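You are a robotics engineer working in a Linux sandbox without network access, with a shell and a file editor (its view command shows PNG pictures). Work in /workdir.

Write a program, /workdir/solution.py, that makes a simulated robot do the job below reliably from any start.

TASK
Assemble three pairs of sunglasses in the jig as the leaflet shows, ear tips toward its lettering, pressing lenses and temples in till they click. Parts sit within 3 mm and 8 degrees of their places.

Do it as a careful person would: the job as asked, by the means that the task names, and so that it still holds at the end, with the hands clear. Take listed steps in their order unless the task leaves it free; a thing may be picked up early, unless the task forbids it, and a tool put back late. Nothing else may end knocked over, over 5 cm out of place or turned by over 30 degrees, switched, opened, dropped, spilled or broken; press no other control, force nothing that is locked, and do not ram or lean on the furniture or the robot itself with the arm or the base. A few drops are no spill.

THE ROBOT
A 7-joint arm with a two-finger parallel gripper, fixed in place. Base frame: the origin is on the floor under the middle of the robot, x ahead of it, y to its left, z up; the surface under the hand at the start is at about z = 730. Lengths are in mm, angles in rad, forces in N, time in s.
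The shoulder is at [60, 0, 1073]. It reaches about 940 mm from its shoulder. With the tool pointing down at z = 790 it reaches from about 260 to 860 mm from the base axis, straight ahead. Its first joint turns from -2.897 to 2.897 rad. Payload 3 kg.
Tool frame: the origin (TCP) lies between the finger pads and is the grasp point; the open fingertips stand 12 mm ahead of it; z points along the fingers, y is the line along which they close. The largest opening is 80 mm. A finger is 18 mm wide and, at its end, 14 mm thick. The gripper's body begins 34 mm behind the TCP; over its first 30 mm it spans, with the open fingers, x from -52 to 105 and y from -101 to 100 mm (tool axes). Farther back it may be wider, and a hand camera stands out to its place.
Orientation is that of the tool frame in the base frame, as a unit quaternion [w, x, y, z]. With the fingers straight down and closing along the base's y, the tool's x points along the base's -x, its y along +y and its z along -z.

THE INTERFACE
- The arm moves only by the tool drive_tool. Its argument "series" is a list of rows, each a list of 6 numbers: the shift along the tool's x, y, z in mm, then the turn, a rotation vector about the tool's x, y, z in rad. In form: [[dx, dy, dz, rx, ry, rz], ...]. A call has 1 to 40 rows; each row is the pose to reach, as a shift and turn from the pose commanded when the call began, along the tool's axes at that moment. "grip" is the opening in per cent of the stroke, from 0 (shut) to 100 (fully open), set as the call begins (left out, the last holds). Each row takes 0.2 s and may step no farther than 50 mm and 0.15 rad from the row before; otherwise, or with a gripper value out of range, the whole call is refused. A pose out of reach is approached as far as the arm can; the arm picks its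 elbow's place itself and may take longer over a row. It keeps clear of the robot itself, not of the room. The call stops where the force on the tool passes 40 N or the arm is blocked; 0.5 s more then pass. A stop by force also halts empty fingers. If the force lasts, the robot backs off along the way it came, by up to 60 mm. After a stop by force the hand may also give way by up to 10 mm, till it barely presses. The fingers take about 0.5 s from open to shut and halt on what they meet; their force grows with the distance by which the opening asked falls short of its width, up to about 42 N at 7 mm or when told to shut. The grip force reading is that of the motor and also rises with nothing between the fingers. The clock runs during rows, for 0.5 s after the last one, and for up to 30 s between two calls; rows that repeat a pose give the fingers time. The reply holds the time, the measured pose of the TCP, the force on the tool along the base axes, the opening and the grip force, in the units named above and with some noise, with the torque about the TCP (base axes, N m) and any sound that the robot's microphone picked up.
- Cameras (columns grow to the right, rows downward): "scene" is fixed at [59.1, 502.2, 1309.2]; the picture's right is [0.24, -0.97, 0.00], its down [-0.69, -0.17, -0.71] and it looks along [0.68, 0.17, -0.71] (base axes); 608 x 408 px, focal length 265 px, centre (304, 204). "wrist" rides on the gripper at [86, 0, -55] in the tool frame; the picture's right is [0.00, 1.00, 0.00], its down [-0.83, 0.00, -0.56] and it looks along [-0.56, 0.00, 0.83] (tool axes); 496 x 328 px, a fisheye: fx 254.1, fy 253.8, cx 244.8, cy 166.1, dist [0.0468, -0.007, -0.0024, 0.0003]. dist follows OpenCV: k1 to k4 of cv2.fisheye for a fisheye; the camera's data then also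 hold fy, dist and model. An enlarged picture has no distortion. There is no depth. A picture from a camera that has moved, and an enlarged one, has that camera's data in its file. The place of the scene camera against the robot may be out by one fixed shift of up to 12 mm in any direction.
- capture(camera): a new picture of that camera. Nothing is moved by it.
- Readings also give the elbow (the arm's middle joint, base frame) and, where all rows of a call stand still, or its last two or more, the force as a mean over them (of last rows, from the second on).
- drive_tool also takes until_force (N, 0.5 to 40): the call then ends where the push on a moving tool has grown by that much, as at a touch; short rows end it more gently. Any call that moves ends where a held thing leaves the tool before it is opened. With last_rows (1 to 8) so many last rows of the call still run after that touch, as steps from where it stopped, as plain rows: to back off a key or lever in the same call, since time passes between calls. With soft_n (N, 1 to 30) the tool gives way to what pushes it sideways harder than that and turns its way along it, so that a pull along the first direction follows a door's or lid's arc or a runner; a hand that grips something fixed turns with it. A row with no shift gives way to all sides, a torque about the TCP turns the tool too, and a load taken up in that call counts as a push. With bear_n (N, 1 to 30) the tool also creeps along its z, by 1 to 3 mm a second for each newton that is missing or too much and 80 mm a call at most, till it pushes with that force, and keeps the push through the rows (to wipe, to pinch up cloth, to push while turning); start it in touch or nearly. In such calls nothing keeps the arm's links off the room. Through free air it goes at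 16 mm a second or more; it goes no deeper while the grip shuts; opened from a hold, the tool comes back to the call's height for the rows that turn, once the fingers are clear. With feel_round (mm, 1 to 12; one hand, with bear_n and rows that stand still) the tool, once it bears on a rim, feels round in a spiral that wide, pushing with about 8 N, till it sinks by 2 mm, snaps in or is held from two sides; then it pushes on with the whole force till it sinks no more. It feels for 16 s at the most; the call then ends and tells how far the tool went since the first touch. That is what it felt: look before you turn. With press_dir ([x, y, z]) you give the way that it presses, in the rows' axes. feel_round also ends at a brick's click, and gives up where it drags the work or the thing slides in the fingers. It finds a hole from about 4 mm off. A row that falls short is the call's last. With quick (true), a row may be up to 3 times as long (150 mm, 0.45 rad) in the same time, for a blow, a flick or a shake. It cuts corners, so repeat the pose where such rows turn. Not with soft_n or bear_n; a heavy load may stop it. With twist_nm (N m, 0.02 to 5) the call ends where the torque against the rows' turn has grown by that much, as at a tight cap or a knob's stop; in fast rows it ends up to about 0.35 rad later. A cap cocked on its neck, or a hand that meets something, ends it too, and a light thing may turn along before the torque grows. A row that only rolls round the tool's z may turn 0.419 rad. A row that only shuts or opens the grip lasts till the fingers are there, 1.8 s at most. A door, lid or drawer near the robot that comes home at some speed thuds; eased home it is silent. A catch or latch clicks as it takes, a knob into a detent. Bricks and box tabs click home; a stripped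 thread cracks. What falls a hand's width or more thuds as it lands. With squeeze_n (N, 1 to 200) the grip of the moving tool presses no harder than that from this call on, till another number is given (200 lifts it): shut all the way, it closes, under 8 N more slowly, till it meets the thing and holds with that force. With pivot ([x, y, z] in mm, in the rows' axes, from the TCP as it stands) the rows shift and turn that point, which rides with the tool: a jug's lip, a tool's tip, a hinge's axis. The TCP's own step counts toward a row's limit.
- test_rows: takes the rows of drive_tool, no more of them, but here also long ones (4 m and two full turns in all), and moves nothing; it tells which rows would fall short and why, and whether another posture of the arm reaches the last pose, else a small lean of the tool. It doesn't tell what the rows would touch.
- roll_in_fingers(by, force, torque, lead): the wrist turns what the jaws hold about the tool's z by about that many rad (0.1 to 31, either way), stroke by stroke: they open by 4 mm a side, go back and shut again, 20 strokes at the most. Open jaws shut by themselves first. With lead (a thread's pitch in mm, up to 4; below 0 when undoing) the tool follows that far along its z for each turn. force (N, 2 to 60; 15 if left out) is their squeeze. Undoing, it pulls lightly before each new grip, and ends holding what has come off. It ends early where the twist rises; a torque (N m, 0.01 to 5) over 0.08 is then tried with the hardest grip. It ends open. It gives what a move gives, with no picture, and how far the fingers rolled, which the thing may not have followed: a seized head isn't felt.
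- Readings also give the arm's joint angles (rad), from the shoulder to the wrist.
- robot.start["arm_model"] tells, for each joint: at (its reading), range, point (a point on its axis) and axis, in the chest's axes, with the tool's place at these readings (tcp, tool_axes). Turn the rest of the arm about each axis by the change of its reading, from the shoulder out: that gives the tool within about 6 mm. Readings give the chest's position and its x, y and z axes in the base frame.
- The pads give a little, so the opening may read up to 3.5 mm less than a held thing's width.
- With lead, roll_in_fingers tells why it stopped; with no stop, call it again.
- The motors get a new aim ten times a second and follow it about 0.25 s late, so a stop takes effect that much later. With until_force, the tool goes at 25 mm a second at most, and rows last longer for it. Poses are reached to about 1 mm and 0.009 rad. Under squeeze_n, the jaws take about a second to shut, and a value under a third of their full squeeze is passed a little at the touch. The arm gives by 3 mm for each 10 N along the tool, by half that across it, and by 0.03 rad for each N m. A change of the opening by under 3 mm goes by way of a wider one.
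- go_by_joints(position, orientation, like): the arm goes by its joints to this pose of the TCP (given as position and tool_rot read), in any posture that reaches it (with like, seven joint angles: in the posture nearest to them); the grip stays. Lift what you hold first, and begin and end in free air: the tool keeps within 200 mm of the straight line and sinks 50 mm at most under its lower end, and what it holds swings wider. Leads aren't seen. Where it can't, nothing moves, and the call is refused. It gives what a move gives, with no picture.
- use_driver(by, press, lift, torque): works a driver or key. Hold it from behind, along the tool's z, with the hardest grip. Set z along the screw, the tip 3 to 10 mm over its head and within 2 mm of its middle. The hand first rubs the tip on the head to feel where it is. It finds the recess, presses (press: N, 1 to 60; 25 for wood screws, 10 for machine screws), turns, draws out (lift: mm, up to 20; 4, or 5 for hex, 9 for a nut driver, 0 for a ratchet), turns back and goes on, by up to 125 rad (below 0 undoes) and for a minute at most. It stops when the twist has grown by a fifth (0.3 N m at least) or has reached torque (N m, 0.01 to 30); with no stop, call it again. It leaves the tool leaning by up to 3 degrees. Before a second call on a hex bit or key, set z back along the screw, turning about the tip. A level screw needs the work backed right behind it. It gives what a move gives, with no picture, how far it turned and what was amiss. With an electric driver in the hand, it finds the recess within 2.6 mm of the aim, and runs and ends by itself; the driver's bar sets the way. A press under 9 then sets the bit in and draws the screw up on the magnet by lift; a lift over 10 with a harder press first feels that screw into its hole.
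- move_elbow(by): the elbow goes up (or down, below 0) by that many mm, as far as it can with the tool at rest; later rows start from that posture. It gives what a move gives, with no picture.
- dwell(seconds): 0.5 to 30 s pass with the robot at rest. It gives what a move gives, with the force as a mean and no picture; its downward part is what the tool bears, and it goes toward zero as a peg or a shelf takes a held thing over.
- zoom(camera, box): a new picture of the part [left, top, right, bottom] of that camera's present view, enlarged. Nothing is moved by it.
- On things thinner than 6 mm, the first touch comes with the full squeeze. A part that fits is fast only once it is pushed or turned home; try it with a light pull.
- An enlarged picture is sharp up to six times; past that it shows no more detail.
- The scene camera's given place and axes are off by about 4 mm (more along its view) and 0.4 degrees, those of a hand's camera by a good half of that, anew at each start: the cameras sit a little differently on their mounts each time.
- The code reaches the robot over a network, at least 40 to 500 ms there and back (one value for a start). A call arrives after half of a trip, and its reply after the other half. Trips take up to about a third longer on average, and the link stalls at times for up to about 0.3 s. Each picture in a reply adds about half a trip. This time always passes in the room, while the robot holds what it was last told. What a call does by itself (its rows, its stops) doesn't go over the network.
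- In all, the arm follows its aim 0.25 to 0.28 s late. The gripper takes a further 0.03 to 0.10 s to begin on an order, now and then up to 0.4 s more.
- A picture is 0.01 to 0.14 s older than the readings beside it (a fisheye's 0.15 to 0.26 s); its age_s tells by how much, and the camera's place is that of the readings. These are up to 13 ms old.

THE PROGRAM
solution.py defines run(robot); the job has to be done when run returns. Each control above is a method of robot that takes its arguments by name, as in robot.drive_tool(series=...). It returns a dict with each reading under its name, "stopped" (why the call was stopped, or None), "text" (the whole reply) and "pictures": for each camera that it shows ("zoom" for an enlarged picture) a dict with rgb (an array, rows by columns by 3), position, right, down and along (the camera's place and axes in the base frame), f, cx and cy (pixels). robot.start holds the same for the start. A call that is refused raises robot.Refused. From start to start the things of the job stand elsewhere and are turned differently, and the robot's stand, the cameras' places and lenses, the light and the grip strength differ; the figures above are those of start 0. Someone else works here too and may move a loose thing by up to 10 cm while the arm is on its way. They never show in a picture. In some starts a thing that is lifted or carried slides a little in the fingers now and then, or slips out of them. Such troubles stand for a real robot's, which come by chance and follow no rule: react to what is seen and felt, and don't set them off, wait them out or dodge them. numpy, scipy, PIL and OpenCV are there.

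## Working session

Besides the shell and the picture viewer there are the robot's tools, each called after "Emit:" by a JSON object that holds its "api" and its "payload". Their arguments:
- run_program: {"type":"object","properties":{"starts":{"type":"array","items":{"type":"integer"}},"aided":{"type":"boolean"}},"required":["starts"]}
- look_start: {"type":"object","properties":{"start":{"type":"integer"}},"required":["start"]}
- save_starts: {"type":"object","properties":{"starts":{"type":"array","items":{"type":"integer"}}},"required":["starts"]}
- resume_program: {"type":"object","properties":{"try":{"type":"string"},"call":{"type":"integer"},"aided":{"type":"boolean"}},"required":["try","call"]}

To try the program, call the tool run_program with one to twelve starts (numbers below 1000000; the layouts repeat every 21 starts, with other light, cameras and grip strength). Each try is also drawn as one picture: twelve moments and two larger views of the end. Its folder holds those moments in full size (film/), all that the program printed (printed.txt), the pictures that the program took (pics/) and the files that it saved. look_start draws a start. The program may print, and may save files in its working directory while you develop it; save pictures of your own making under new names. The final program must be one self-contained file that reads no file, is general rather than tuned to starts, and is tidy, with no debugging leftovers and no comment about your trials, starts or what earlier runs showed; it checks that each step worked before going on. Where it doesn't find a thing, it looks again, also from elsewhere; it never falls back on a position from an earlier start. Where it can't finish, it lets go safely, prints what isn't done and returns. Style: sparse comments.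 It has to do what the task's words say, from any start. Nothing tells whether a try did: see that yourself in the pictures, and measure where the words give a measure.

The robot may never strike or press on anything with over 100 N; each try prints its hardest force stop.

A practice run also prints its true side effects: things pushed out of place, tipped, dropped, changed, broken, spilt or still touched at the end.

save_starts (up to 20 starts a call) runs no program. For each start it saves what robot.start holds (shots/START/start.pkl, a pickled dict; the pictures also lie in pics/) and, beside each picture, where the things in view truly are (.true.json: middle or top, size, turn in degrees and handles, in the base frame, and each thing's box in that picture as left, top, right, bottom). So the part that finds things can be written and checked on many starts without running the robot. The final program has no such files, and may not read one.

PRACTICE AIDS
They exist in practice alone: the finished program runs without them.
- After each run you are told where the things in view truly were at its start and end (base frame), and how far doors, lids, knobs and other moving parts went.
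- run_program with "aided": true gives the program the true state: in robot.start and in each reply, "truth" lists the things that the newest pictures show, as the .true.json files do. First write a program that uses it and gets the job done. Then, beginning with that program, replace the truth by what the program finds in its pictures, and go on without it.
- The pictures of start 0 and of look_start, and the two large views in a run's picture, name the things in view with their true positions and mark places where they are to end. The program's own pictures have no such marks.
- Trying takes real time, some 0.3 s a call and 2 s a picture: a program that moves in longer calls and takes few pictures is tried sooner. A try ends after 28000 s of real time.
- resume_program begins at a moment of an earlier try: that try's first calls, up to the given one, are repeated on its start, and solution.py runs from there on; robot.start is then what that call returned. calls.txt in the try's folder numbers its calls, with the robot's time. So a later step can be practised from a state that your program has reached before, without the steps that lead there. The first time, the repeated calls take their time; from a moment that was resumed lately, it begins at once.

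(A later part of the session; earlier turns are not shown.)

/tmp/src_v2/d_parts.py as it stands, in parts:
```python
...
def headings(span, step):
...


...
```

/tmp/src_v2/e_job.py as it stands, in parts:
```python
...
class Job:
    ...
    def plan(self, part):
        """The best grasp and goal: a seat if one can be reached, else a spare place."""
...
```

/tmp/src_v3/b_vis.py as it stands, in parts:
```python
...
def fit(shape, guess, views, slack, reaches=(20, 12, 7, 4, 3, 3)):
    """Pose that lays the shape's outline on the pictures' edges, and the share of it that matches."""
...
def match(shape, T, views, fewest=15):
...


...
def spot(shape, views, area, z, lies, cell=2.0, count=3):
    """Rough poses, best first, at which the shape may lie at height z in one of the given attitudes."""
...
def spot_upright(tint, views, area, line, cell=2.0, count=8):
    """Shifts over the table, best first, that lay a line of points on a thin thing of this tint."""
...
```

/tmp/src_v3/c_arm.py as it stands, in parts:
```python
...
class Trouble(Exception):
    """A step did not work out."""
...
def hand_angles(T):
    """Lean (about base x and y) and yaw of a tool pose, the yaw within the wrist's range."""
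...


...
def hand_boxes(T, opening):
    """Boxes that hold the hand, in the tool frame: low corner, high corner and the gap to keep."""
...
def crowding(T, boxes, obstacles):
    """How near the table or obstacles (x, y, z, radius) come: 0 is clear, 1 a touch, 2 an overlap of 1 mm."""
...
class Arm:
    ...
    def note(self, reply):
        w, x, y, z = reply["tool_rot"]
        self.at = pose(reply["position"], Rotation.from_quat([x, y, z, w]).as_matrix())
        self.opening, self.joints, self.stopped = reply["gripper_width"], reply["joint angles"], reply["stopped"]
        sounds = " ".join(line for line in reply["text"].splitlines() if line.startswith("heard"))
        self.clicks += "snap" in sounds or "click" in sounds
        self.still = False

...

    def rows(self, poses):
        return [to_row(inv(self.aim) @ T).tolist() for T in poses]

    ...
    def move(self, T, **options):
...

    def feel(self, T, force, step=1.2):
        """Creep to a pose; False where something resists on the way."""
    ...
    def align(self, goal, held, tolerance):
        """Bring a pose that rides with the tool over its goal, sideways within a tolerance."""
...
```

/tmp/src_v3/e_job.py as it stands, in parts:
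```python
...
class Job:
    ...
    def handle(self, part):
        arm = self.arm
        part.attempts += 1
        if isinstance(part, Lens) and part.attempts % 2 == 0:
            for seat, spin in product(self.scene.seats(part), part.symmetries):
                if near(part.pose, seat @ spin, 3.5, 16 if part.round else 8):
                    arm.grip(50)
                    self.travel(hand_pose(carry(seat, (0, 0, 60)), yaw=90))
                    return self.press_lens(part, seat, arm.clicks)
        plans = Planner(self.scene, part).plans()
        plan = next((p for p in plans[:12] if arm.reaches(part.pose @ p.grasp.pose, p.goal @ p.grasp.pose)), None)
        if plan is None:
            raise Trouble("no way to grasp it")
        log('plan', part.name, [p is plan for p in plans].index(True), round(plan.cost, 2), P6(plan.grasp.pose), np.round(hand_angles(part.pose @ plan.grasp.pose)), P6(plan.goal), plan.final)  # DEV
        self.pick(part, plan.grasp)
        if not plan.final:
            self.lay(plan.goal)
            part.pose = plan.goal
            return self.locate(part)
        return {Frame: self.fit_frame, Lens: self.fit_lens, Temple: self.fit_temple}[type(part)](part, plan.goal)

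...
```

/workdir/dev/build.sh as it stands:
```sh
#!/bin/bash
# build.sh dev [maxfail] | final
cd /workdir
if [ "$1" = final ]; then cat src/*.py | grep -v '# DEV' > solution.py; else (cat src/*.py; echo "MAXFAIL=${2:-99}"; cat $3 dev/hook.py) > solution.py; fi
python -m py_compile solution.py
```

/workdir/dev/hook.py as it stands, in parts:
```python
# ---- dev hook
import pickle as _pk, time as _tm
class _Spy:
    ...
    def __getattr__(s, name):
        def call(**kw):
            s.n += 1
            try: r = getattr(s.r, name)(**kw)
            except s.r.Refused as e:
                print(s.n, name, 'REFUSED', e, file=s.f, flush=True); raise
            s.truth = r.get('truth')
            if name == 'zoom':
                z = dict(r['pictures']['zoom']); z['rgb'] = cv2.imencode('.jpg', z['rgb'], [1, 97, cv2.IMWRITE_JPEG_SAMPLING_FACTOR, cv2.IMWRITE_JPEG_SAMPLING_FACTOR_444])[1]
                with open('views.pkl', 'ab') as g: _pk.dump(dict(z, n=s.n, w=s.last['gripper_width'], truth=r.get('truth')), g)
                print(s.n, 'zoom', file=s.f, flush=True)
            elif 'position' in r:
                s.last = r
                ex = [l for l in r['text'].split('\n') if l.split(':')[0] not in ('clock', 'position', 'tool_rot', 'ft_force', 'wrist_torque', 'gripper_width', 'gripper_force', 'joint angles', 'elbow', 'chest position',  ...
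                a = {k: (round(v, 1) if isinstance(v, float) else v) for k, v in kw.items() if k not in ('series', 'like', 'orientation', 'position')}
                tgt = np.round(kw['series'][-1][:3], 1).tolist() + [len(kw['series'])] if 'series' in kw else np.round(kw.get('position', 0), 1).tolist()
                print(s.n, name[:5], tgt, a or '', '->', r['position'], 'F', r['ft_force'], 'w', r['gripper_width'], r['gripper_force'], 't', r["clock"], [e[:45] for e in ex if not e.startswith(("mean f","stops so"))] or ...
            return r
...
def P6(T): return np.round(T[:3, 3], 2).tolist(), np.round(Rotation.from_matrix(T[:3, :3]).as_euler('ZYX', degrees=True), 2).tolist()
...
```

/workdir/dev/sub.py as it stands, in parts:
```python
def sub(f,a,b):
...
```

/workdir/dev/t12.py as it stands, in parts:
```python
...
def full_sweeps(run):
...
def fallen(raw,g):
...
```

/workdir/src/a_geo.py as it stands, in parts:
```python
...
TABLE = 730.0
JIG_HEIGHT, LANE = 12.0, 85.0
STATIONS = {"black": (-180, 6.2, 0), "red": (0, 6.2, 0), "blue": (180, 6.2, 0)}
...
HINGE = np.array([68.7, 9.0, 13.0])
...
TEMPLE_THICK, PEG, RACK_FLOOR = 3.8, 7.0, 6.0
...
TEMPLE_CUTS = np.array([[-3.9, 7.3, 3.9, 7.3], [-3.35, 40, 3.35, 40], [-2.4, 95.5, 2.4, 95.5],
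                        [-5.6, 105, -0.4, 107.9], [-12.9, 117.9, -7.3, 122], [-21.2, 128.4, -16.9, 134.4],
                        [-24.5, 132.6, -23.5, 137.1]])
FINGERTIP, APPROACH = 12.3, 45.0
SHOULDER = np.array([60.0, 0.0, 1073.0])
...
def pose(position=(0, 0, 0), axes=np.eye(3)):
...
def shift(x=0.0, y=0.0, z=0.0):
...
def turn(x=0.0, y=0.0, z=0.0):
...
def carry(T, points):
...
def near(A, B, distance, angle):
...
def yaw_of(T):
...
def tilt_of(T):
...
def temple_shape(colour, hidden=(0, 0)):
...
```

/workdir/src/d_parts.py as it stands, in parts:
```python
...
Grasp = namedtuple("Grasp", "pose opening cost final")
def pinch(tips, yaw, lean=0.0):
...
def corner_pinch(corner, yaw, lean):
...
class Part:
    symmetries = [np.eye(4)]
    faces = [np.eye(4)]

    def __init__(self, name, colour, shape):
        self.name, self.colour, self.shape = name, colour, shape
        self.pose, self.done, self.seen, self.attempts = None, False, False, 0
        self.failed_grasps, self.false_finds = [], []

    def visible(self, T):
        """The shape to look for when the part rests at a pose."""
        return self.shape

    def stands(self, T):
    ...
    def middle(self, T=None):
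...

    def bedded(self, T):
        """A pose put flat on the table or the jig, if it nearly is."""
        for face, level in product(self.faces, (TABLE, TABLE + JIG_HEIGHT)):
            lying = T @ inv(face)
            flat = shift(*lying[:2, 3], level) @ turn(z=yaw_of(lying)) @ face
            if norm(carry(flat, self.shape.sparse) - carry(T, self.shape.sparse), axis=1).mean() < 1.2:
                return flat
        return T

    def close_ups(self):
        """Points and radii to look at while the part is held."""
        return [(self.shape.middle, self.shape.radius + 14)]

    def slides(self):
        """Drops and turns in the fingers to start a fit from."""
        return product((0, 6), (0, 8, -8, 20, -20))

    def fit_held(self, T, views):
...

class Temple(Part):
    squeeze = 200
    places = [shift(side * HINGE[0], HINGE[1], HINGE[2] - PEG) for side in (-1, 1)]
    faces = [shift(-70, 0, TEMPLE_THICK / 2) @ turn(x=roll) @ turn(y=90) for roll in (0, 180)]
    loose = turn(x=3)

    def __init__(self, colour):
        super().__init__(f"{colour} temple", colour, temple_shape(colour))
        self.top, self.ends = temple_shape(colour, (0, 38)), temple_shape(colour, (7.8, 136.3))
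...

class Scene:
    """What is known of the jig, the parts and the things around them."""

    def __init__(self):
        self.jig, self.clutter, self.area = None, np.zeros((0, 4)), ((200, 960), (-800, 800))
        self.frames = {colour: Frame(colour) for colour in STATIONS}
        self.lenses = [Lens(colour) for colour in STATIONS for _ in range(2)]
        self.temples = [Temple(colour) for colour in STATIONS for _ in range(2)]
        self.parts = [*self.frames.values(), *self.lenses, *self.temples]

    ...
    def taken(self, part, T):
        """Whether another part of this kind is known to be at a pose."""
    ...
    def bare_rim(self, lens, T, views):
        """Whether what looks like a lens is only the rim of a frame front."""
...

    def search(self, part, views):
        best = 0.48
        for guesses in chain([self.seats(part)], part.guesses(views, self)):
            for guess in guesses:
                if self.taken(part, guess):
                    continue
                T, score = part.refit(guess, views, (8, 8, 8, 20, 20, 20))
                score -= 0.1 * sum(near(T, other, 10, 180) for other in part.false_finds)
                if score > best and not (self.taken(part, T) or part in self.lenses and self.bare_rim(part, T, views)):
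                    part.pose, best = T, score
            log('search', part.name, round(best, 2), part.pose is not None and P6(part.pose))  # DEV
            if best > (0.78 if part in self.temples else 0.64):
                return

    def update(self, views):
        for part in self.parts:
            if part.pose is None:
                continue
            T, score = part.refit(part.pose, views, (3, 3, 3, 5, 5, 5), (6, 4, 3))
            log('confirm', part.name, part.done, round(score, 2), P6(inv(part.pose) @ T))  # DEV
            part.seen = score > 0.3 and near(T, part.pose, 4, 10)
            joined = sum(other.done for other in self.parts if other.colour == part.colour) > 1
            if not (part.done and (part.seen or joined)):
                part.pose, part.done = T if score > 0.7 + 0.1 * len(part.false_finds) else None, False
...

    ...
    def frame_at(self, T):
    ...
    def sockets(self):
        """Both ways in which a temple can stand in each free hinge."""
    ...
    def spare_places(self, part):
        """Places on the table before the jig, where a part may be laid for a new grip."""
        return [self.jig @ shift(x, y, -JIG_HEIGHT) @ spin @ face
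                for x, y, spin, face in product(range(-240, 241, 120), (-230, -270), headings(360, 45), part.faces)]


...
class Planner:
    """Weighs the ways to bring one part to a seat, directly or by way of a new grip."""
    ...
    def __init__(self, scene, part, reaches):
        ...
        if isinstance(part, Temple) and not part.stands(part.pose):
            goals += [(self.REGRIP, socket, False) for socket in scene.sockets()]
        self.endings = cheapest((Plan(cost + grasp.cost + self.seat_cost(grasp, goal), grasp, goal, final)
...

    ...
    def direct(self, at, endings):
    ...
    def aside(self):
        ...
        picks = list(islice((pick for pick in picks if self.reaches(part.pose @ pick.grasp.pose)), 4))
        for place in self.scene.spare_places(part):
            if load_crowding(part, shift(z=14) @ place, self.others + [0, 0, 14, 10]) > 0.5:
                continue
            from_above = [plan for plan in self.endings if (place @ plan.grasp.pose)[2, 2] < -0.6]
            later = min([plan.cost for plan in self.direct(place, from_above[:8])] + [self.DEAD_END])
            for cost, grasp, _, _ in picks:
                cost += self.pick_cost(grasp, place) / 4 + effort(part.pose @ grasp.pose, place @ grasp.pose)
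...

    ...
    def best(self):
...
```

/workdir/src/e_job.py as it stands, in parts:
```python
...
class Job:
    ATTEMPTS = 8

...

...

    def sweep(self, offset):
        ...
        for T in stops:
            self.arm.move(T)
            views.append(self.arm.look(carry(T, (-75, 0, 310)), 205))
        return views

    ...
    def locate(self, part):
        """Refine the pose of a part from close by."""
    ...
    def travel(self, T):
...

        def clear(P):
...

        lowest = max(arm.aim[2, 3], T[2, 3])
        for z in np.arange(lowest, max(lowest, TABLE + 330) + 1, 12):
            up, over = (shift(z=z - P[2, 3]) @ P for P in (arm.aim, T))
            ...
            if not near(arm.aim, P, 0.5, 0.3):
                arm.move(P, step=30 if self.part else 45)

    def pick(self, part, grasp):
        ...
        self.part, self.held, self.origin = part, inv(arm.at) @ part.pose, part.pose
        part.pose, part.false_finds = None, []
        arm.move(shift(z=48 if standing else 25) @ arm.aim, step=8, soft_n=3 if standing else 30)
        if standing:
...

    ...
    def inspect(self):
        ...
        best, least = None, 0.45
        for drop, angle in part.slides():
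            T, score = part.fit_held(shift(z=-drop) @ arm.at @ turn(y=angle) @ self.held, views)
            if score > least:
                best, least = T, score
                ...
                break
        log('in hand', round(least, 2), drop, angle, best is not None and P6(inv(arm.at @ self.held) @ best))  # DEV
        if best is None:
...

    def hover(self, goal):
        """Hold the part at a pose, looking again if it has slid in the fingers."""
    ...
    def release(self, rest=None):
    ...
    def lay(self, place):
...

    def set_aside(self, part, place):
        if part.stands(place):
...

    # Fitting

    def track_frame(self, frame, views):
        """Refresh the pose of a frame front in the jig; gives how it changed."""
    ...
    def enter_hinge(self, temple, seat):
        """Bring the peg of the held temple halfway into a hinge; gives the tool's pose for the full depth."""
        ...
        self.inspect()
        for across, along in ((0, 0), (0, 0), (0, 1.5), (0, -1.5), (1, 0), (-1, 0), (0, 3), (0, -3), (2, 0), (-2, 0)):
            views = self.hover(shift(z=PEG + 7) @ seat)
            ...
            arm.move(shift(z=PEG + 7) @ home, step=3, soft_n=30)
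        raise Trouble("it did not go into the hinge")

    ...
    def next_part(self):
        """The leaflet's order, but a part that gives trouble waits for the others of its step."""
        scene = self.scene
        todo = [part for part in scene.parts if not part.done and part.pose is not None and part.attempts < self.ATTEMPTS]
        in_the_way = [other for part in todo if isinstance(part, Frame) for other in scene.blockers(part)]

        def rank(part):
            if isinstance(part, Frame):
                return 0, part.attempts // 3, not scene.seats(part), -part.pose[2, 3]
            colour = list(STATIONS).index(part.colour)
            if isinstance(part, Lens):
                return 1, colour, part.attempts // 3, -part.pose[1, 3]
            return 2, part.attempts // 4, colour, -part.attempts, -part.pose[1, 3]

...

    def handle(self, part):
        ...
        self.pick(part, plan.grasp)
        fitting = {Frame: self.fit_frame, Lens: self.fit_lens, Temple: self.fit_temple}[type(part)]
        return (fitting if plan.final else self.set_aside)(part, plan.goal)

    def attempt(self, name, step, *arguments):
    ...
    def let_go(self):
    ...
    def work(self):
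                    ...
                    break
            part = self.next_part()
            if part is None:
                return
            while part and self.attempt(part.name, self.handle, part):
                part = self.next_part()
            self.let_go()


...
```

View /workdir/view/a.png

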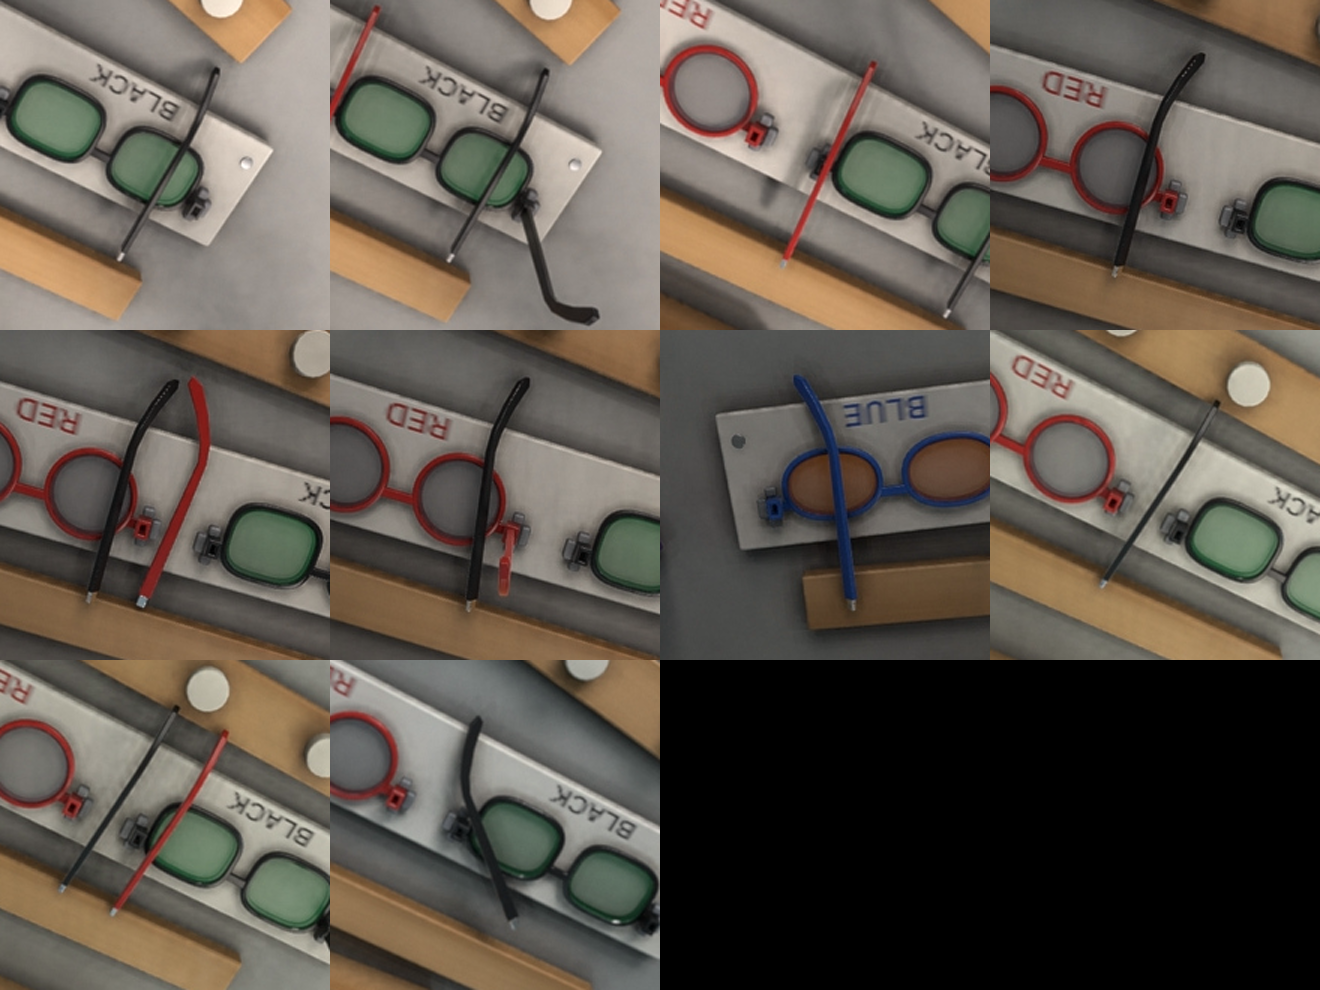

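```bash
cd /workdir && grep -B5 "fingers met" runs/019_start6/trace.txt | tr -d '[](),' | cut -c1-170 | head -12; python - <<'E'
exec(open('dev/sub.py').read())
P='src/d_parts.py'; J='src/e_job.py'; C='src/c_arm.py'
sub(P,'''        self.pose, self.done, self.seen, self.attempts = None, False, False, 0
''','''        self.pose, self.home, self.done, self.seen = None, None, False, False
        self.attempts, self.failures = 0, 0
''')
sub(P,'''    faces = [np.eye(4)]

    def __init__(self, name''','''    faces = [np.eye(4)]
    drops, swings = (0, 6), (0, 8, -8, 20, -20)

    def __init__(self, name''')
s=open(P).read()
i,j=s.index('    def bedded(self, T):'),s.index('    def close_ups(self):')
s=s[:i]+'''    def flattened(self, T, level=TABLE):
        face = max(self.faces, key=lambda face: (T @ inv(face))[2, 2])
        lying = T @ inv(face)
        return shift(*lying[:2, 3], level) @ turn(z=yaw_of(lying)) @ face

    def bedded(self, T):
        """A pose put flat on the table or the jig, if it nearly is."""
        for flat in (self.flattened(T), self.flattened(T, TABLE + JIG_HEIGHT)):
            if norm(carry(flat, self.shape.sparse) - carry(T, self.shape.sparse), axis=1).mean() < 1.2:
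                return flat
        return T

    def attitude(self):
        """How the part is lowered onto the table."""
        return np.eye(4)

'''+s[j:]
i,j=s.index('class Temple(Part):'),s.index('class Scene:')
s=s[:i]+'''def rolled(roll):
    """A temple along x, rolled from one flat side (0) over hook down (90) to the other (180)."""
    return turn(x=roll) @ turn(y=90) @ shift(z=-70)


class Temple(Part):
    squeeze = 200
    places = [shift(side * HINGE[0], HINGE[1], HINGE[2] - PEG) for side in (-1, 1)]
    faces = [shift(z=TEMPLE_THICK / 2) @ rolled(roll) for roll in (0, 180)]
    drops, swings = (0, 4, 8, 12, 16, -4), (0, 4, -4, 8, -8, 12, -12, 16, -16)
    loose = turn(x=3)

    def __init__(self, colour):
        super().__init__(f"{colour} temple", colour, temple_shape(colour))
        self.top, self.ends = temple_shape(colour, (0, 38)), temple_shape(colour, (7.8, 136.3))

    def stands(self, T):
        return tilt_of(T) < 30

    def roll(self):
        return np.degrees(np.arctan2(self.pose[2, 1], -self.pose[2, 0]))

    def attitude(self):
        T = rolled(self.roll())
        return shift(z=-carry(T, self.shape.points)[:, 2].min()) @ T

    def visible(self, T):
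        return self.top if self.stands(T) else self.shape

    def slack(self, T):
        flat, on_edge = 0.1 + 3 * abs(T[2, :2])
        return (2, 0.3, 0.15, 0.3, 0.5, 0.5) if self.stands(T) else (on_edge, flat, 3, flat, on_edge, 0.5)

    def close_ups(self):
        return [((0, 0, 15), 42), ((0, -10, 118), 32)]

    def slides(self, tool, held):
        rolls = () if abs(held[1, :2]).max() > 0.97 else (0, 25, -25, 50, -50)
        return chain((tool @ held @ turn(z=roll) for roll in rolls), super().slides(tool, held))

    def fit_held(self, T, views):
        T, score = fit(self.shape, T, views, (3, 3, 3, 5, 5, 0.1))
        return T, score * (1 + match(self.ends, T, views, 6)) / 2

    def guesses(self, views, scene):
        ys, zs = TEMPLE_CUTS.reshape(-1, 2, 2).mean(1).T
        spine = [(0, np.interp(z, zs, ys), z) for z in range(44, 135, 10)]
        racked = shift(z=TABLE + RACK_FLOOR) @ turn(z=yaw_of(scene.jig)) @ turn(x=1.5)
        behind_jig = (scene.jig[0, 3] + LANE, scene.area[0][1]), scene.area[1]
        yield [T @ racked for T in spot_upright(self.colour, views, behind_jig, carry(racked, spine))]
        yield [T @ self.loose for T in scene.sockets()]
        lies = [spin @ pose(axes=rolled(roll)[:3, :3]) for spin in headings(360, 3) for roll in range(0, 181, 45)]
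        for height in (20, 14, 26, 2, 8, 34):
            spots = spot(self.shape, views, scene.area, TABLE + height, lies, count=10)
            yield [pose(self.middle(T)) @ flip @ pose(-self.middle(T)) @ T for T in spots for flip in headings(360, 180)]

    def grasps(self):
        if self.stands(self.pose):
            return [Grasp(pinch((0, -9, 120), 90, -lean) @ shift(z=FINGERTIP), 18, abs(lean - 15) / 50, True)
                    for lean in range(-30, 51, 5)]
        # Only a hand that leans far toward the ear tip can stand a lying temple up.
        bend = shift(0, -6.5, 113.2) @ turn(x=28) @ shift(z=-70)
        found = [Grasp(bend @ inv(rolled(roll)) @ corner_pinch((0, 0, -1.3), 0, 45), 18, 1, True) for roll in (0, 180)]
        for (k, roll), x, depth, yaw, lean in product(enumerate((self.roll(), 0, 90, 180)), range(-50, 16, 13),
                                                      (1.3, 3.5), (0, 180), (0, -25, 25, 40)):
            found.append(Grasp(inv(rolled(roll)) @ corner_pinch((x, 0, -depth), yaw, lean), 16,
                               abs(x) / 200 + abs(lean) / 100 + 0.4 / depth, k and x > -30 and (yaw, lean) == (0, 40)))
        return found


'''+s[j:]
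open(P,'w').write(s)
sub(P,'''    def slides(self):
        """Drops and turns in the fingers to start a fit from."""
        return product((0, 6), (0, 8, -8, 20, -20))
''','''    def slides(self, tool, held):
        """Poses that the part may have slid to in the fingers."""
        return (shift(z=-drop) @ tool @ turn(y=swing) @ held for drop, swing in product(self.drops, self.swings))
''')
sub(P,'''        self.jig, self.clutter, self.area = None, np.zeros((0, 4)), ((200, 960), (-800, 800))
''','''        self.jig, self.clutter, self.area = None, np.zeros((0, 4)), ((200, 960), (-800, 800))
        self.first_views = None
''')
sub(P,'''    def search(self, part, views):''','''    def lookalike(self, part, T, score, views):
        """Whether a find is something else: another part, a rim, or an outline that was there from the first."""
        if self.taken(part, T) or part in self.lenses and self.bare_rim(part, T, views):
            return True
        moved = part.home is not None and not near(T, part.home, 15, 180)
        return moved and match(part.visible(T), T, self.first_views) > 0.6 * score

    def search(self, part, views):''')
sub(P,'''not (self.taken(part, T) or part in self.lenses and self.bare_rim(part, T, views)):''','''not self.lookalike(part, T, score, views):''')
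sub(P,'''    def update(self, views):
''','''    def update(self, views):
        self.first_views = self.first_views or views
''')
sub(P,'''        return [self.jig @ shift(x, y, -JIG_HEIGHT) @ spin @ face
                for x, y, spin, face in product(range(-240, 241, 120), (-230, -270), headings(360, 45), part.faces)]''',
'''        return [self.jig @ shift(x, y, -JIG_HEIGHT) @ spin @ part.attitude()
                for x, y, spin in product(range(-240, 241, 120), (-230, -270), headings(360, 45))]''')
sub(P,'''            goals += [(self.REGRIP, socket, False) for socket in scene.sockets()]''','''            goals = [(0, socket, False) for socket in scene.sockets()]''')
sub(P,'''            from_above = [plan for plan in self.endings if (place @ plan.grasp.pose)[2, 2] < -0.6]
            later = min([plan.cost for plan in self.direct(place, from_above[:8])] + [self.DEAD_END])
''','''            flat = part.flattened(place)
            later = min([plan.cost for plan in self.direct(flat, from_table)] + [self.DEAD_END])
''')
sub(P,'''        for place in self.scene.spare_places(part):
''','''        places = self.scene.spare_places(part)
        hands = ((plan, part.flattened(places[0]) @ plan.grasp.pose) for plan in self.endings)
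        from_table = [plan for plan, T in hands if crowding(T, hand_boxes(T, 0), self.others[:0]) < 1][:8]
        for place in places:
''')
sub(P,'''            flat = part.flattened(place)
            later = min([plan.cost for plan in self.direct(flat, from_table)] + [self.DEAD_END])
''','''            later = min([plan.cost for plan in self.direct(part.flattened(place), from_table)] + [self.DEAD_END])
''')
# arm
sub(C,'''        self.opening, self.joints, self.stopped = reply["gripper_width"], reply["joint angles"], reply["stopped"]
''','''        self.opening, self.stopped = reply["gripper_width"], reply["stopped"]
        self.joints, self.elbow = reply["joint angles"], reply["elbow"]
''')
sub(C,'''    def rows(self, poses):''','''    def raise_elbow(self):
        """The elbow sinks to one side over long moves, which costs reach."""
        ahead, elbow = (carry(self.at, (0, 0, -207)) - SHOULDER)[:2], (self.elbow - SHOULDER)[:2]
        if abs(np.linalg.det([ahead / norm(ahead), elbow])) > 70:
            self.note(self.robot.move_elbow(by=300))

    def rows(self, poses):''')
# job
sub(J,'''            self.arm.move(T)
            views.append''','''            self.arm.move(T)
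            self.arm.raise_elbow()
            views.append''')
sub(J,'''        lowest = max(arm.aim[2, 3], T[2, 3])
''','''        if crowding(T, hand_boxes(T, arm.opening), obstacles) > 8:
            raise Trouble("there is no room for the hand")
        lowest = max(arm.aim[2, 3], T[2, 3])
''')
sub(J,'''                arm.move(P, step=30 if self.part else 45)
''','''                arm.move(P, step=28 if self.part or P is T else 40)
                arm.raise_elbow()
''')
sub(J,'''        part.pose, part.false_finds = None, []
''','''        part.home = part.pose if part.home is None else part.home
        part.pose, part.false_finds = None, []
''')
sub(J,'''        for drop, angle in part.slides():
            T, score = part.fit_held(shift(z=-drop) @ arm.at @ turn(y=angle) @ self.held, views)
''','''        for guess in part.slides(arm.at, self.held):
            T, score = part.fit_held(guess, views)
''')
sub(J,"round(least, 2), drop, angle, ","round(least, 2), ")
s=open(J).read()
i,j=s.index('    def set_aside'),s.index('    # Fitting')
s=s[:i]+'''    def set_aside(self, part, plan):
        if part.stands(plan.goal):
            self.enter_hinge(part, plan.goal)
            self.release(plan.goal @ part.loose)
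        else:
            place = plan.goal @ plan.grasp.pose @ self.held
            self.lay(shift(z=TABLE - carry(place, part.shape.points)[:, 2].min()) @ place)
            part.pose = part.flattened(place)
        self.locate(part)

'''+s[j:]
i,j=s.index('        for across, along in'),s.index('        raise Trouble("it did not go into the hinge")')
s=s[:i]+'''        for ahead, aside in ((0, 0), (0, 0), (1, 0), (-1, 0), (0, 1), (0, -1), (2, 0), (-2, 0), *product((1, -1), (1, -1))):
            views = self.hover(shift(z=PEG + 7) @ seat)
            seat = self.track_frame(self.scene.frame_at(seat), views[:1]) @ seat
            offset = carry(turn(z=hand_angles(arm.aim)[2]), (1.2 * ahead, 0.8 * aside, PEG + 2))
            arm.align(pose(offset) @ seat, self.held, 0.35)
            for force in (4, 6):
                home = shift(z=-(inv(seat) @ arm.at @ self.held)[2, 3]) @ arm.aim
                arm.feel(shift(z=2) @ home, force, 0.9)
                height = (inv(seat) @ arm.at @ self.held)[2, 3]
                log('down', P6(inv(seat) @ arm.at @ self.held))  # DEV
                if height < 4:
                    return shift(z=-height) @ arm.at
                if height > PEG - 1:
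                    break
            arm.move(shift(z=PEG + 7) @ home, step=3, soft_n=30)
'''+s[j:]
open(J,'w').write(s)
sub(J,'''        fitting = {Frame: self.fit_frame, Lens: self.fit_lens, Temple: self.fit_temple}[type(part)]
        return (fitting if plan.final else self.set_aside)(part, plan.goal)
''','''        if not plan.final:
            return self.set_aside(part, plan)
        return {Frame: self.fit_frame, Lens: self.fit_lens, Temple: self.fit_temple}[type(part)](part, plan.goal)
''')
sub(J,'ATTEMPTS = 8','ATTEMPTS, FAILURES = 14, 8')
sub(J,'''        todo = [part for part in scene.parts if not part.done and part.pose is not None and part.attempts < self.ATTEMPTS]
''','''        todo = [part for part in scene.parts if not part.done and part.pose is not None
                and part.attempts < self.ATTEMPTS and part.failures < self.FAILURES]
''')
sub(J,'return 0, part.attempts // 3,','return 0, part.failures // 3,')
sub(J,'return 1, colour, part.attempts // 3,','return 1, colour, part.failures // 3,')
sub(J,'return 2, part.attempts // 4,','return 2, part.failures // 5,')
sub(J,'''                part = self.next_part()
            self.let_go()
''','''                part = self.next_part()
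            if part:
                part.failures += 1
                self.let_go()
''')
sub('dev/hook.py',"'t', r[\"clock\"], ","'t', r[\"clock\"], 'el', int(r['elbow'][2]), ")
sub('dev/hook.py',"import pickle as _pk, time as _tm","import pickle as _pk, time as _tm, warnings as _w\n_w.simplefilter('ignore', UserWarning)")
sub('dev/hook.py',"            elif 'position' in r:","            elif name == 'test_rows':\n                if 'short' in r['text']: print(s.n, r['text'][:150], file=s.f, flush=True)\n            elif 'position' in r:")
E
cat > dev/t13.py <<'E'
__name__='x'; exec(open('/workdir/dev/t12.py').read())
import time,warnings; warnings.simplefilter('ignore')
L=[]
def log(*a): L.append(a)
for a in sys.argv[1:]:
    st,k,col=a.split(','); run='019_start'+st; k=int(k)
    S,view,raw,jig=full_sweeps(run); sc=Scene(); sc.jig=jig; sc.area=(sc.area[0],(jig[1,3]-460,jig[1,3]+520))
    sc.first_views=[view(n) for n in S[0]]; V=[view(n) for n in S[k]]
    for f in sc.frames.values(): f.pose=jig@pose(STATIONS[f.colour]); f.done=True
    q,p=[t for t in sc.temples if t.colour==col]
    sc.search(q,V); L.clear(); p.home=shift(820,0,736); t=time.time(); sc.search(p,V)
    print(a,[l[2] for l in L],round(time.time()-t),'s',p.pose is not None and (np.round(carry(p.pose,(0,-10.3,68.5))),round(p.roll()),round(tilt_of(p.pose))),[(t['centre'],t['tilt']) for t in fallen(raw,S[k]) if col in t['name']],flush=True)
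    if p.pose is not None:
        t=time.time(); b=Planner(sc,p,lambda *a:True).best(); print('   ',b and (round(b.cost,1),np.round(b.grasp.pose[:3,3]),np.round(hand_angles(p.pose@b.grasp.pose)),np.round(hand_angles(b.goal@b.grasp.pose)),np.round(b.goal[:3,3])),round(time.time()-t),'s')
E
export OMP_NUM_THREADS=1 OPENBLAS_NUM_THREADS=1; python dev/t13.py 3,1,black 3,3,red 1,1,black 1,5,red > /tmp/a.txt 2>&1 & python dev/t13.py 1,6,blue 4,2,black 4,5,red 6,1,black | sed 's/array//g;s/np.float64//g'; wait; sed 's/array//g;s/np.float64//g' /tmp/a.txt
```

```text
494 zoom
# locate 0.82 0.01 0.01 -0.06 -0.01 0.01 0.02
495 go_by 665.1 363.0 774.7  -> 665.5 363.7 775.3 F 0.5 0.4 -0.3 w 15.9 0.1 t 698.7 
496 drive 0.0 0.0 14.0 9 {'until_force': 4 'soft_n': 30} -> 667.3 361.4 767.8 F 0.1 -0.5 0.1 w 15.9 0.0 t 700.9 'stopped in row 7: the force on the tool chang'
497 drive 0.3 -0.1 -38.4 1  -> 657.0 370.5 803.8 F -0.6 -0.3 -0.3 w 15.9 0.0 t 702.6 
# TROUBLE black temple the fingers met something
--
576 zoom
# locate 0.85 0.01 0.04 0.34 0.04 0.01 -0.04
577 go_by 662.3 361.1 776.0  -> 662.3 361.0 776.7 F 0.6 -0.3 0.7 w 15.9 0.1 t 828.5 
578 drive -0.0 -0.0 14.0 9 {'until_force': 4 'soft_n': 30} -> 666.4 362.2 770.4 F -0.6 0.1 0.1 w 15.9 0.1 t 830.5 'stopped in row 7: the force on the tool chang'
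579 drive 0.8 0.0 -38.0 1  -> 645.6 358.5 800.5 F 0.4 0.9 0.0 w 15.9 0.0 t 831.4 
1,6,blue [0.48, 0.48, 0.48, 0.96] 14 s (([668., -93., 745.]), 135, 87) [([667.0, -93.0, 745.0], 87)]
    ((2.7), ([ 6.,  6., 33.]), ([ 0.,  3., -1.]), ([  0.,  -0., -90.]), ([ 424., -185.,  749.])) 7 s
4,2,black [0.48, 0.48, 0.48, 0.89] 13 s (([658., 316., 746.]), 90, 82) [([657.0, 316.0, 745.0], 82)]
    ((1.1), ([-0., 12., 73.]), ([ -2., -32., 176.]), ([ -0., -50.,  -0.]), ([669., 337., 748.])) 1 s
4,5,red [0.48, 0.48, 0.48, 0.88] 15 s (([657., 351., 746.]), 89, 83) [([657.0, 350.0, 745.0], 82)]
    ((1.1), ([-0., 12., 73.]), ([ -1., -33., 177.]), ([ -0., -50.,  -0.]), ([669., 337., 748.])) 1 s
6,1,black [0.48, 0.48, 0.48, 0.8] 14 s (([658., 356., 748.]), 21, 90) [([658.0, 356.0, 747.0], 90)]
    ((2.6), ([-8.,  3., 59.]), ([ 0., -0., 47.]), ([ -0.,   0., -45.]), ([473., 176., 741.])) 6 s
3,1,black [0.48, 0.48, 0.48, 0.79] 12 s (([656., 397., 742.]), 90, 88) [([656.0, 397.0, 742.0], 88)]
    ((1.2), ([-0., 12., 73.]), ([  2., -38., 182.]), ([ -0., -50.,  -0.]), ([669., 424., 748.])) 4 s
3,3,red [0.48, 0.48, 0.48, 0.89] 14 s (([670., 289., 748.]), 90, 89) [([669.0, 289.0, 748.0], 89)]
    ((1.3), ([-0., 12., 73.]), ([  2., -39., 183.]), ([ -0., -50.,  -0.]), ([669., 287., 748.])) 5 s
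1,1,black [0.48, 0.48, 0.48, 0.89] 13 s (([654., 182., 743.]), 54, 91) [([653.0, 182.0, 744.0], 91)]
    ((2.5), ([-5.,  7., 72.]), ([ 0., -1.,  0.]), ([ -0.,   0., -45.]), ([473.,  76., 751.])) 7 s
1,5,red [0.48, 0.48, 0.48, 0.92] 15 s (([650., 204., 744.]), 180, 90) [([649.0, 203.0, 744.0], 90)]
    ((1.4), ([14.,  0., 73.]), ([ -4., -40., 174.]), ([50.,  0., 90.]), ([669., 237., 748.])) 7 s
```

```bash
cd /workdir && (cat <<'E'
DROPS = {}
_init = Job.__init__
def init(self, robot):
    _init(self, robot); rng = np.random.default_rng(int(robot.start['pictures']['wrist']['rgb'].sum()) % 100000)
    DROPS['Frame', rng.integers(1, 4)] = 0; DROPS['Lens', rng.integers(1, 7)] = 0
    for k in rng.choice(6, 2, replace=False): DROPS['Temple', k + 1] = rng.integers(0, 3)
Job.__init__ = init
E
cat dev/inj.py) > dev/injr.py; dev/build.sh dev 16 dev/injr.py
```

```text
(no output)
```

Emit:
{"api": "run_program", "payload": {"starts": [10,12,13,15,18,6], "aided": true}}

```text
start 10: the program ran to its end; ended at 2267 s after 1941 calls; force stops 0; side effects: none; picture: runs/020_start10/film.png
truly, at the start (base frame, mm): black frame front middle [701.0, 220.0, 750.0], turned -167.0 degrees; red frame front middle [744.0, 17.0, 750.0], turned -106.0 degrees; blue frame front middle [652.0, 374.0, 748.0], turned -68.0 degrees; square sun lens middle [551.0, 434.0, 754.0], turned -89.0 degrees; square sun lens middle [555.0, 194.0, 754.0], turned -89.0 degrees; round sun lens middle [549.0, 514.0, 754.0], turned -89.0 degrees; round sun lens middle [554.0, 274.0, 754.0], turned -89.0 degrees; oval sun lens middle [552.0, 354.0, 754.0], turned -89.0 degrees; oval sun lens middle [557.0, 114.0, 754.0], turned -89.0 degrees; black temple middle [823.0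, 255.0, 804.0], turned -90.0 degrees; red temple middle [823.0, 375.0, 804.0], turned -90.0 degrees; red temple middle [823.0, 135.0, 804.0], turned -90.0 degrees; blue temple middle [823.0, 315.0, 804.0], turned -90.0 degrees; blue temple middle [823.0, 195.0, 804.0], turned -90.0 degrees; forked post middle [312.0, 692.0, 804.0], turned -90.0 degrees; mirror sign middle [467.0, 683.0, 784.0], turned 0.0 degrees
truly, at the end (base frame, mm): black frame front middle [664.0, 404.0, 752.0], turned -90.0 degrees; red frame front middle [648.0, 227.0, 748.0], turned -80.0 degrees; blue frame front middle [660.0, 45.0, 748.0], turned -90.0 degrees; square sun lens middle [664.0, 438.0, 750.0], turned -90.0 degrees; square sun lens middle [664.0, 369.0, 750.0], turned -90.0 degrees; round sun lens middle [642.0, 261.0, 746.0], turned 13.0 degrees; round sun lens middle [654.0, 193.0, 746.0], turned -83.0 degrees; oval sun lens middle [660.0, 79.0, 746.0], turned -91.0 degrees; oval sun lens middle [660.0, 10.0, 746.0], turned 89.0 degrees; black temple middle [651.0, 473.0, 819.0], turned -90.0 degrees; black temple middle [672.0, 335.0, 823.0], turned 90.0 degrees; red temple middle [635.0, 294.0, 817.0], turned -80.0 degrees; red temple middle [659.0, 159.0, 817.0], turned -80.0 degrees; blue temple middle [659.0, 113.0, 817.0], turned -90.0 degrees; blue temple middle [658.0, -24.0, 817.0], turned -90.0 degrees; pink bottle middle [620.0, -180.0, 768.0], turned -81.0 degrees
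red frame front: practice drop
grey lens: practice drop
black temple: practice drop
black temple: a pose is out of reach
black temple: no way to grasp it
black temple: no way to grasp it
black temple: no way to grasp it
blue temple: practice drop
blue temple: it is not where it was
black temple: its frame front has moved
black temple: the fingers shut on nothing
black temple: the fingers met something
Not fitted, or not seen in place: black frame front, red frame front, green lens, green lens, grey lens, grey lens, black temple, red temple, red temple

start 12: the program ran to its end; ended at 1661 s after 1315 calls; force stops 1, the hardest at 40 N; side effects: none; picture: runs/020_start12/film.png
truly, at the start (base frame, mm): black frame front middle [457.0, 102.0, 736.0], turned -106.0 degrees; red frame front middle [681.0, -68.0, 750.0], turned 160.0 degrees; blue frame front middle [712.0, 149.0, 750.0], turned 105.0 degrees; square sun lens middle [554.0, 267.0, 754.0], turned -90.0 degrees; square sun lens middle [554.0, 27.0, 754.0], turned -90.0 degrees; round sun lens middle [553.0, 347.0, 754.0], turned -90.0 degrees; round sun lens middle [554.0, 107.0, 754.0], turned -90.0 degrees; oval sun lens middle [554.0, 187.0, 754.0], turned -90.0 degrees; oval sun lens middle [554.0, -53.0, 754.0], turned -90.0 degrees; black temple middle [818.0, 91.0, 804.0], turned -87.0 degrees; black temple middle [827.0, -89.0, 804.0], turned -87.0 degrees; red temple middle [811.0, 210.0, 804.0], turned -87.0 degrees; red temple middle [824.0, -29.0, 804.0], turned -87.0 degrees; blue temple middle [814.0, 150.0, 804.0], turned -87.0 degrees; blue temple middle [821.0, 31.0, 804.0], turned -87.0 degrees; green bottle middle [580.0, -220.0, 768.0], turned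 -95.0 degrees
truly, at the end (base frame, mm): black frame front middle [660.0, 306.0, 748.0], turned -90.0 degrees; red frame front middle [660.0, 125.0, 748.0], turned -90.0 degrees; blue frame front middle [660.0, -55.0, 748.0], turned -90.0 degrees; square sun lens middle [660.0, 340.0, 746.0], turned -90.0 degrees; square sun lens middle [659.0, 271.0, 746.0], turned -90.0 degrees; round sun lens middle [660.0, 160.0, 746.0], turned -89.0 degrees; round sun lens middle [660.0, 91.0, 746.0], turned -87.0 degrees; oval sun lens middle [660.0, -21.0, 746.0], turned -90.0 degrees; oval sun lens middle [660.0, -90.0, 746.0], turned -90.0 degrees; black temple middle [658.0, 374.0, 817.0], turned -90.0 degrees; black temple middle [658.0, 237.0, 817.0], turned -90.0 degrees; red temple middle [658.0, 194.0, 817.0], turned -90.0 degrees; red temple middle [658.0, 57.0, 817.0], turned -90.0 degrees; blue temple middle [659.0, 14.0, 817.0], turned -91.0 degrees; blue temple middle [658.0, -124.0, 817.0], turned -90.0 degrees; pink bottle middle [620.0, -280.0, 768.0], turned -81.0 degrees
black frame front: practice drop
green lens: practice drop
black temple: practice drop
black temple: it can't be made out in the fingers
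blue temple: practice drop
All three pairs are assembled.

start 13: the program ran to its end; ended at 1749 s after 1611 calls; force stops 0; side effects: none; picture: runs/020_start13/film.png
truly, at the start (base frame, mm): black frame front middle [755.0, 125.0, 750.0], turned -90.0 degrees; red frame front middle [707.0, -65.0, 750.0], turned 162.0 degrees; blue frame front middle [677.0, 297.0, 750.0], turned 7.0 degrees; square sun lens middle [541.0, 276.0, 754.0], turned -92.0 degrees; square sun lens middle [533.0, 36.0, 754.0], turned -92.0 degrees; round sun lens middle [544.0, 356.0, 754.0], turned -92.0 degrees; round sun lens middle [536.0, 116.0, 754.0], turned -92.0 degrees; oval sun lens middle [539.0, 196.0, 754.0], turned -92.0 degrees; oval sun lens middle [530.0, -44.0, 754.0], turned -92.0 degrees; black temple middle [819.0, 149.0, 804.0], turned -89.0 degrees; black temple middle [822.0, -31.0, 804.0], turned -89.0 degrees; red temple middle [817.0, 269.0, 804.0], turned -89.0 degrees; red temple middle [821.0, 29.0, 804.0], turned -89.0 degrees; blue temple middle [818.0, 209.0, 804.0], turned -89.0 degrees; blue temple middle [820.0, 89.0, 804.0], turned -89.0 degrees; lens board middle [537.0, 156.0, 741.0], turned -92.0 degrees
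truly, at the end (base frame, mm): black frame front middle [660.0, 305.0, 748.0], turned -90.0 degrees; red frame front middle [660.0, 125.0, 748.0], turned -90.0 degrees; blue frame front middle [660.0, -55.0, 748.0], turned -90.0 degrees; square sun lens middle [660.0, 339.0, 746.0], turned -90.0 degrees; square sun lens middle [660.0, 270.0, 746.0], turned -90.0 degrees; round sun lens middle [660.0, 159.0, 746.0], turned -93.0 degrees; round sun lens middle [660.0, 90.0, 746.0], turned -94.0 degrees; oval sun lens middle [660.0, -21.0, 746.0], turned -90.0 degrees; oval sun lens middle [660.0, -90.0, 746.0], turned -90.0 degrees; black temple middle [658.0, 373.0, 817.0], turned -90.0 degrees; black temple middle [658.0, 236.0, 817.0], turned -90.0 degrees; red temple middle [658.0, 56.0, 817.0], turned -90.0 degrees; red temple middle [658.0, 193.0, 817.0], turned -90.0 degrees; blue temple middle [658.0, 13.0, 817.0], turned -90.0 degrees; blue temple middle [658.0, -124.0, 817.0], turned -90.0 degrees; pink bottle middle [620.0, -280.0, 768.0], turned -81.0 degrees
red frame front: practice drop
orange lens: practice drop
red temple: practice drop
red temple: no way to grasp it
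blue temple: practice drop
blue temple: it is not where it was
blue temple: no way to grasp it
All three pairs are assembled.

start 15: the program ran to its end; ended at 2942 s after 1932 calls; force stops 0; side effects: none; picture: runs/020_start15/film.png
truly, at the start (base frame, mm): black frame front middle [757.0, 17.0, 750.0], turned -89.0 degrees; red frame front middle [648.0, -60.0, 748.0], turned -101.0 degrees; blue frame front middle [756.0, 429.0, 736.0], turned -69.0 degrees; square sun lens middle [553.0, 348.0, 754.0], turned -93.0 degrees; square sun lens middle [542.0, 109.0, 754.0], turned -93.0 degrees; round sun lens middle [557.0, 428.0, 754.0], turned -93.0 degrees; round sun lens middle [545.0, 188.0, 754.0], turned -93.0 degrees; oval sun lens middle [549.0, 268.0, 754.0], turned -93.0 degrees; oval sun lens middle [538.0, 29.0, 754.0], turned -93.0 degrees; black temple middle [816.0, 148.0, 804.0], turned -89.0 degrees; black temple middle [819.0, -32.0, 804.0], turned -89.0 degrees; red temple middle [814.0, 268.0, 804.0], turned -89.0 degrees; red temple middle [818.0, 28.0, 804.0], turned -89.0 degrees; blue temple middle [815.0, 208.0, 804.0], turned -89.0 degrees; blue temple middle [817.0, 88.0, 804.0], turned -89.0 degrees; lens board middle [547.0, 228.0, 741.0], turned -93.0 degrees
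truly, at the end (base frame, mm): black frame front middle [660.0, 305.0, 748.0], turned -90.0 degrees; red frame front middle [660.0, 125.0, 748.0], turned -90.0 degrees; blue frame front middle [660.0, -55.0, 748.0], turned -90.0 degrees; square sun lens middle [660.0, 340.0, 746.0], turned -91.0 degrees; square sun lens middle [660.0, 271.0, 746.0], turned -90.0 degrees; round sun lens middle [660.0, 159.0, 746.0], turned -93.0 degrees; round sun lens middle [660.0, 90.0, 746.0], turned -94.0 degrees; oval sun lens middle [660.0, -89.0, 746.0], turned -90.0 degrees; oval sun lens middle [660.0, -20.0, 746.0], turned -89.0 degrees; black temple middle [659.0, 374.0, 817.0], turned -91.0 degrees; black temple middle [658.0, 237.0, 817.0], turned -90.0 degrees; red temple middle [659.0, 193.0, 817.0], turned -90.0 degrees; red temple middle [658.0, 56.0, 817.0], turned -90.0 degrees; blue temple middle [658.0, 14.0, 817.0], turned -90.0 degrees; blue temple middle [424.0, 5.0, 734.0], turned -135.0 degrees; pink bottle middle [620.0, -280.0, 768.0], turned -81.0 degrees
red frame front: practice drop
orange lens: practice drop
red temple: practice drop
red temple: it is not where it was
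red temple: it is not where it was
blue temple: practice drop
blue temple: it is not where it was
blue temple: it is not where it was
blue temple: it is not where it was
blue temple: it is not where it was
blue temple: it is not where it was
blue temple: it is not where it was
blue temple: it is not where it was
Not fitted, or not seen in place: blue temple

start 18: the program ran to its end; ended at 2146 s after 1702 calls; force stops 0; side effects: none; picture: runs/020_start18/film.png
truly, at the start (base frame, mm): black frame front middle [719.0, 134.0, 750.0], turned 80.0 degrees; red frame front middle [623.0, 30.0, 748.0], turned -84.0 degrees; blue frame front middle [665.0, 406.0, 748.0], turned -110.0 degrees; square sun lens middle [544.0, 385.0, 754.0], turned -92.0 degrees; square sun lens middle [536.0, 145.0, 754.0], turned -92.0 degrees; round sun lens middle [546.0, 465.0, 754.0], turned -92.0 degrees; round sun lens middle [538.0, 225.0, 754.0], turned -92.0 degrees; oval sun lens middle [541.0, 305.0, 754.0], turned -92.0 degrees; oval sun lens middle [533.0, 65.0, 754.0], turned -92.0 degrees; black temple middle [807.0, 231.0, 804.0], turned -90.0 degrees; black temple middle [807.0, 51.0, 804.0], turned -90.0 degrees; red temple middle [806.0, 351.0, 804.0], turned -90.0 degrees; red temple middle [807.0, 111.0, 804.0], turned -90.0 degrees; blue temple middle [807.0, 291.0, 804.0], turned -90.0 degrees; blue temple middle [807.0, 171.0, 804.0], turned -90.0 degrees; lens board middle [540.0, 265.0, 741.0], turned -92.0 degrees
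truly, at the end (base frame, mm): black frame front middle [659.0, 406.0, 748.0], turned -90.0 degrees; red frame front middle [660.0, 225.0, 748.0], turned -90.0 degrees; blue frame front middle [660.0, 46.0, 748.0], turned -90.0 degrees; square sun lens middle [659.0, 440.0, 746.0], turned -90.0 degrees; square sun lens middle [659.0, 371.0, 746.0], turned -90.0 degrees; round sun lens middle [660.0, 191.0, 746.0], turned -94.0 degrees; round sun lens middle [660.0, 260.0, 746.0], turned -94.0 degrees; oval sun lens middle [660.0, 80.0, 746.0], turned -89.0 degrees; oval sun lens middle [660.0, 11.0, 746.0], turned 90.0 degrees; black temple middle [658.0, 474.0, 817.0], turned -90.0 degrees; black temple middle [658.0, 337.0, 817.0], turned -90.0 degrees; red temple middle [658.0, 294.0, 817.0], turned -91.0 degrees; red temple middle [658.0, 157.0, 817.0], turned -90.0 degrees; blue temple middle [688.0, 287.0, 747.0], turned -88.0 degrees; blue temple middle [658.0, 114.0, 817.0], turned -90.0 degrees; pink bottle middle [620.0, -180.0, 768.0], turned -81.0 degrees
red frame front: practice drop
orange lens: practice drop
blue temple: practice drop
blue temple: no way to grasp it
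blue temple: no way to grasp it
blue temple: no way to grasp it
blue temple: no way to grasp it
blue temple: practice drop
blue temple: no way to grasp it
blue temple: no way to grasp it
blue temple: no way to grasp it
blue temple: no way to grasp it
Not fitted, or not seen in place: blue temple

start 6: the program ran to its end; ended at 2188 s after 1567 calls; force stops 0; side effects: none; picture: runs/020_start6/film.png
truly, at the start (base frame, mm): black frame front middle [695.0, 170.0, 750.0], turned -37.0 degrees; red frame front middle [726.0, 2.0, 750.0], turned -104.0 degrees; blue frame front middle [694.0, 360.0, 750.0], turned -7.0 degrees; square sun lens middle [554.0, 431.0, 754.0], turned -97.0 degrees; square sun lens middle [524.0, 193.0, 754.0], turned -97.0 degrees; round sun lens middle [564.0, 511.0, 754.0], turned -97.0 degrees; round sun lens middle [534.0, 273.0, 754.0], turned -97.0 degrees; oval sun lens middle [544.0, 352.0, 754.0], turned -97.0 degrees; oval sun lens middle [514.0, 114.0, 754.0], turned -97.0 degrees; black temple middle [813.0, 229.0, 804.0], turned -87.0 degrees; black temple middle [823.0, 50.0, 804.0], turned -87.0 degrees; red temple middle [806.0, 349.0, 804.0], turned -87.0 degrees; red temple middle [820.0, 110.0, 804.0], turned -87.0 degrees; blue temple middle [809.0, 289.0, 804.0], turned -87.0 degrees; blue temple middle [816.0, 169.0, 804.0], turned -87.0 degrees; green bottle middle [580.0, -120.0, 768.0], turned -95.0 degrees
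truly, at the end (base frame, mm): black frame front middle [659.0, 406.0, 748.0], turned -90.0 degrees; red frame front middle [660.0, 226.0, 748.0], turned -90.0 degrees; blue frame front middle [660.0, 46.0, 748.0], turned -90.0 degrees; square sun lens middle [659.0, 440.0, 746.0], turned -90.0 degrees; square sun lens middle [659.0, 371.0, 746.0], turned -90.0 degrees; round sun lens middle [660.0, 260.0, 746.0], turned -98.0 degrees; round sun lens middle [660.0, 191.0, 746.0], turned -19.0 degrees; oval sun lens middle [660.0, 80.0, 746.0], turned -90.0 degrees; oval sun lens middle [660.0, 11.0, 746.0], turned 90.0 degrees; black temple middle [658.0, 474.0, 817.0], turned -90.0 degrees; black temple middle [661.0, 348.0, 742.0], turned -95.0 degrees; red temple middle [658.0, 294.0, 817.0], turned -91.0 degrees; red temple middle [658.0, 157.0, 817.0], turned -90.0 degrees; blue temple middle [658.0, -23.0, 817.0], turned -89.0 degrees; blue temple middle [658.0, 114.0, 817.0], turned -90.0 degrees; pink bottle middle [620.0, -180.0, 768.0], turned -81.0 degrees
black frame front: practice drop
grey lens: practice drop
black temple: practice drop
black temple: no way to grasp it
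black temple: no way to grasp it
black temple: no way to grasp it
black temple: no way to grasp it
blue temple: practice drop
black temple: it is not where it was
black temple: no way to grasp it
black temple: no way to grasp it
Not fitted, or not seen in place: black temple
```

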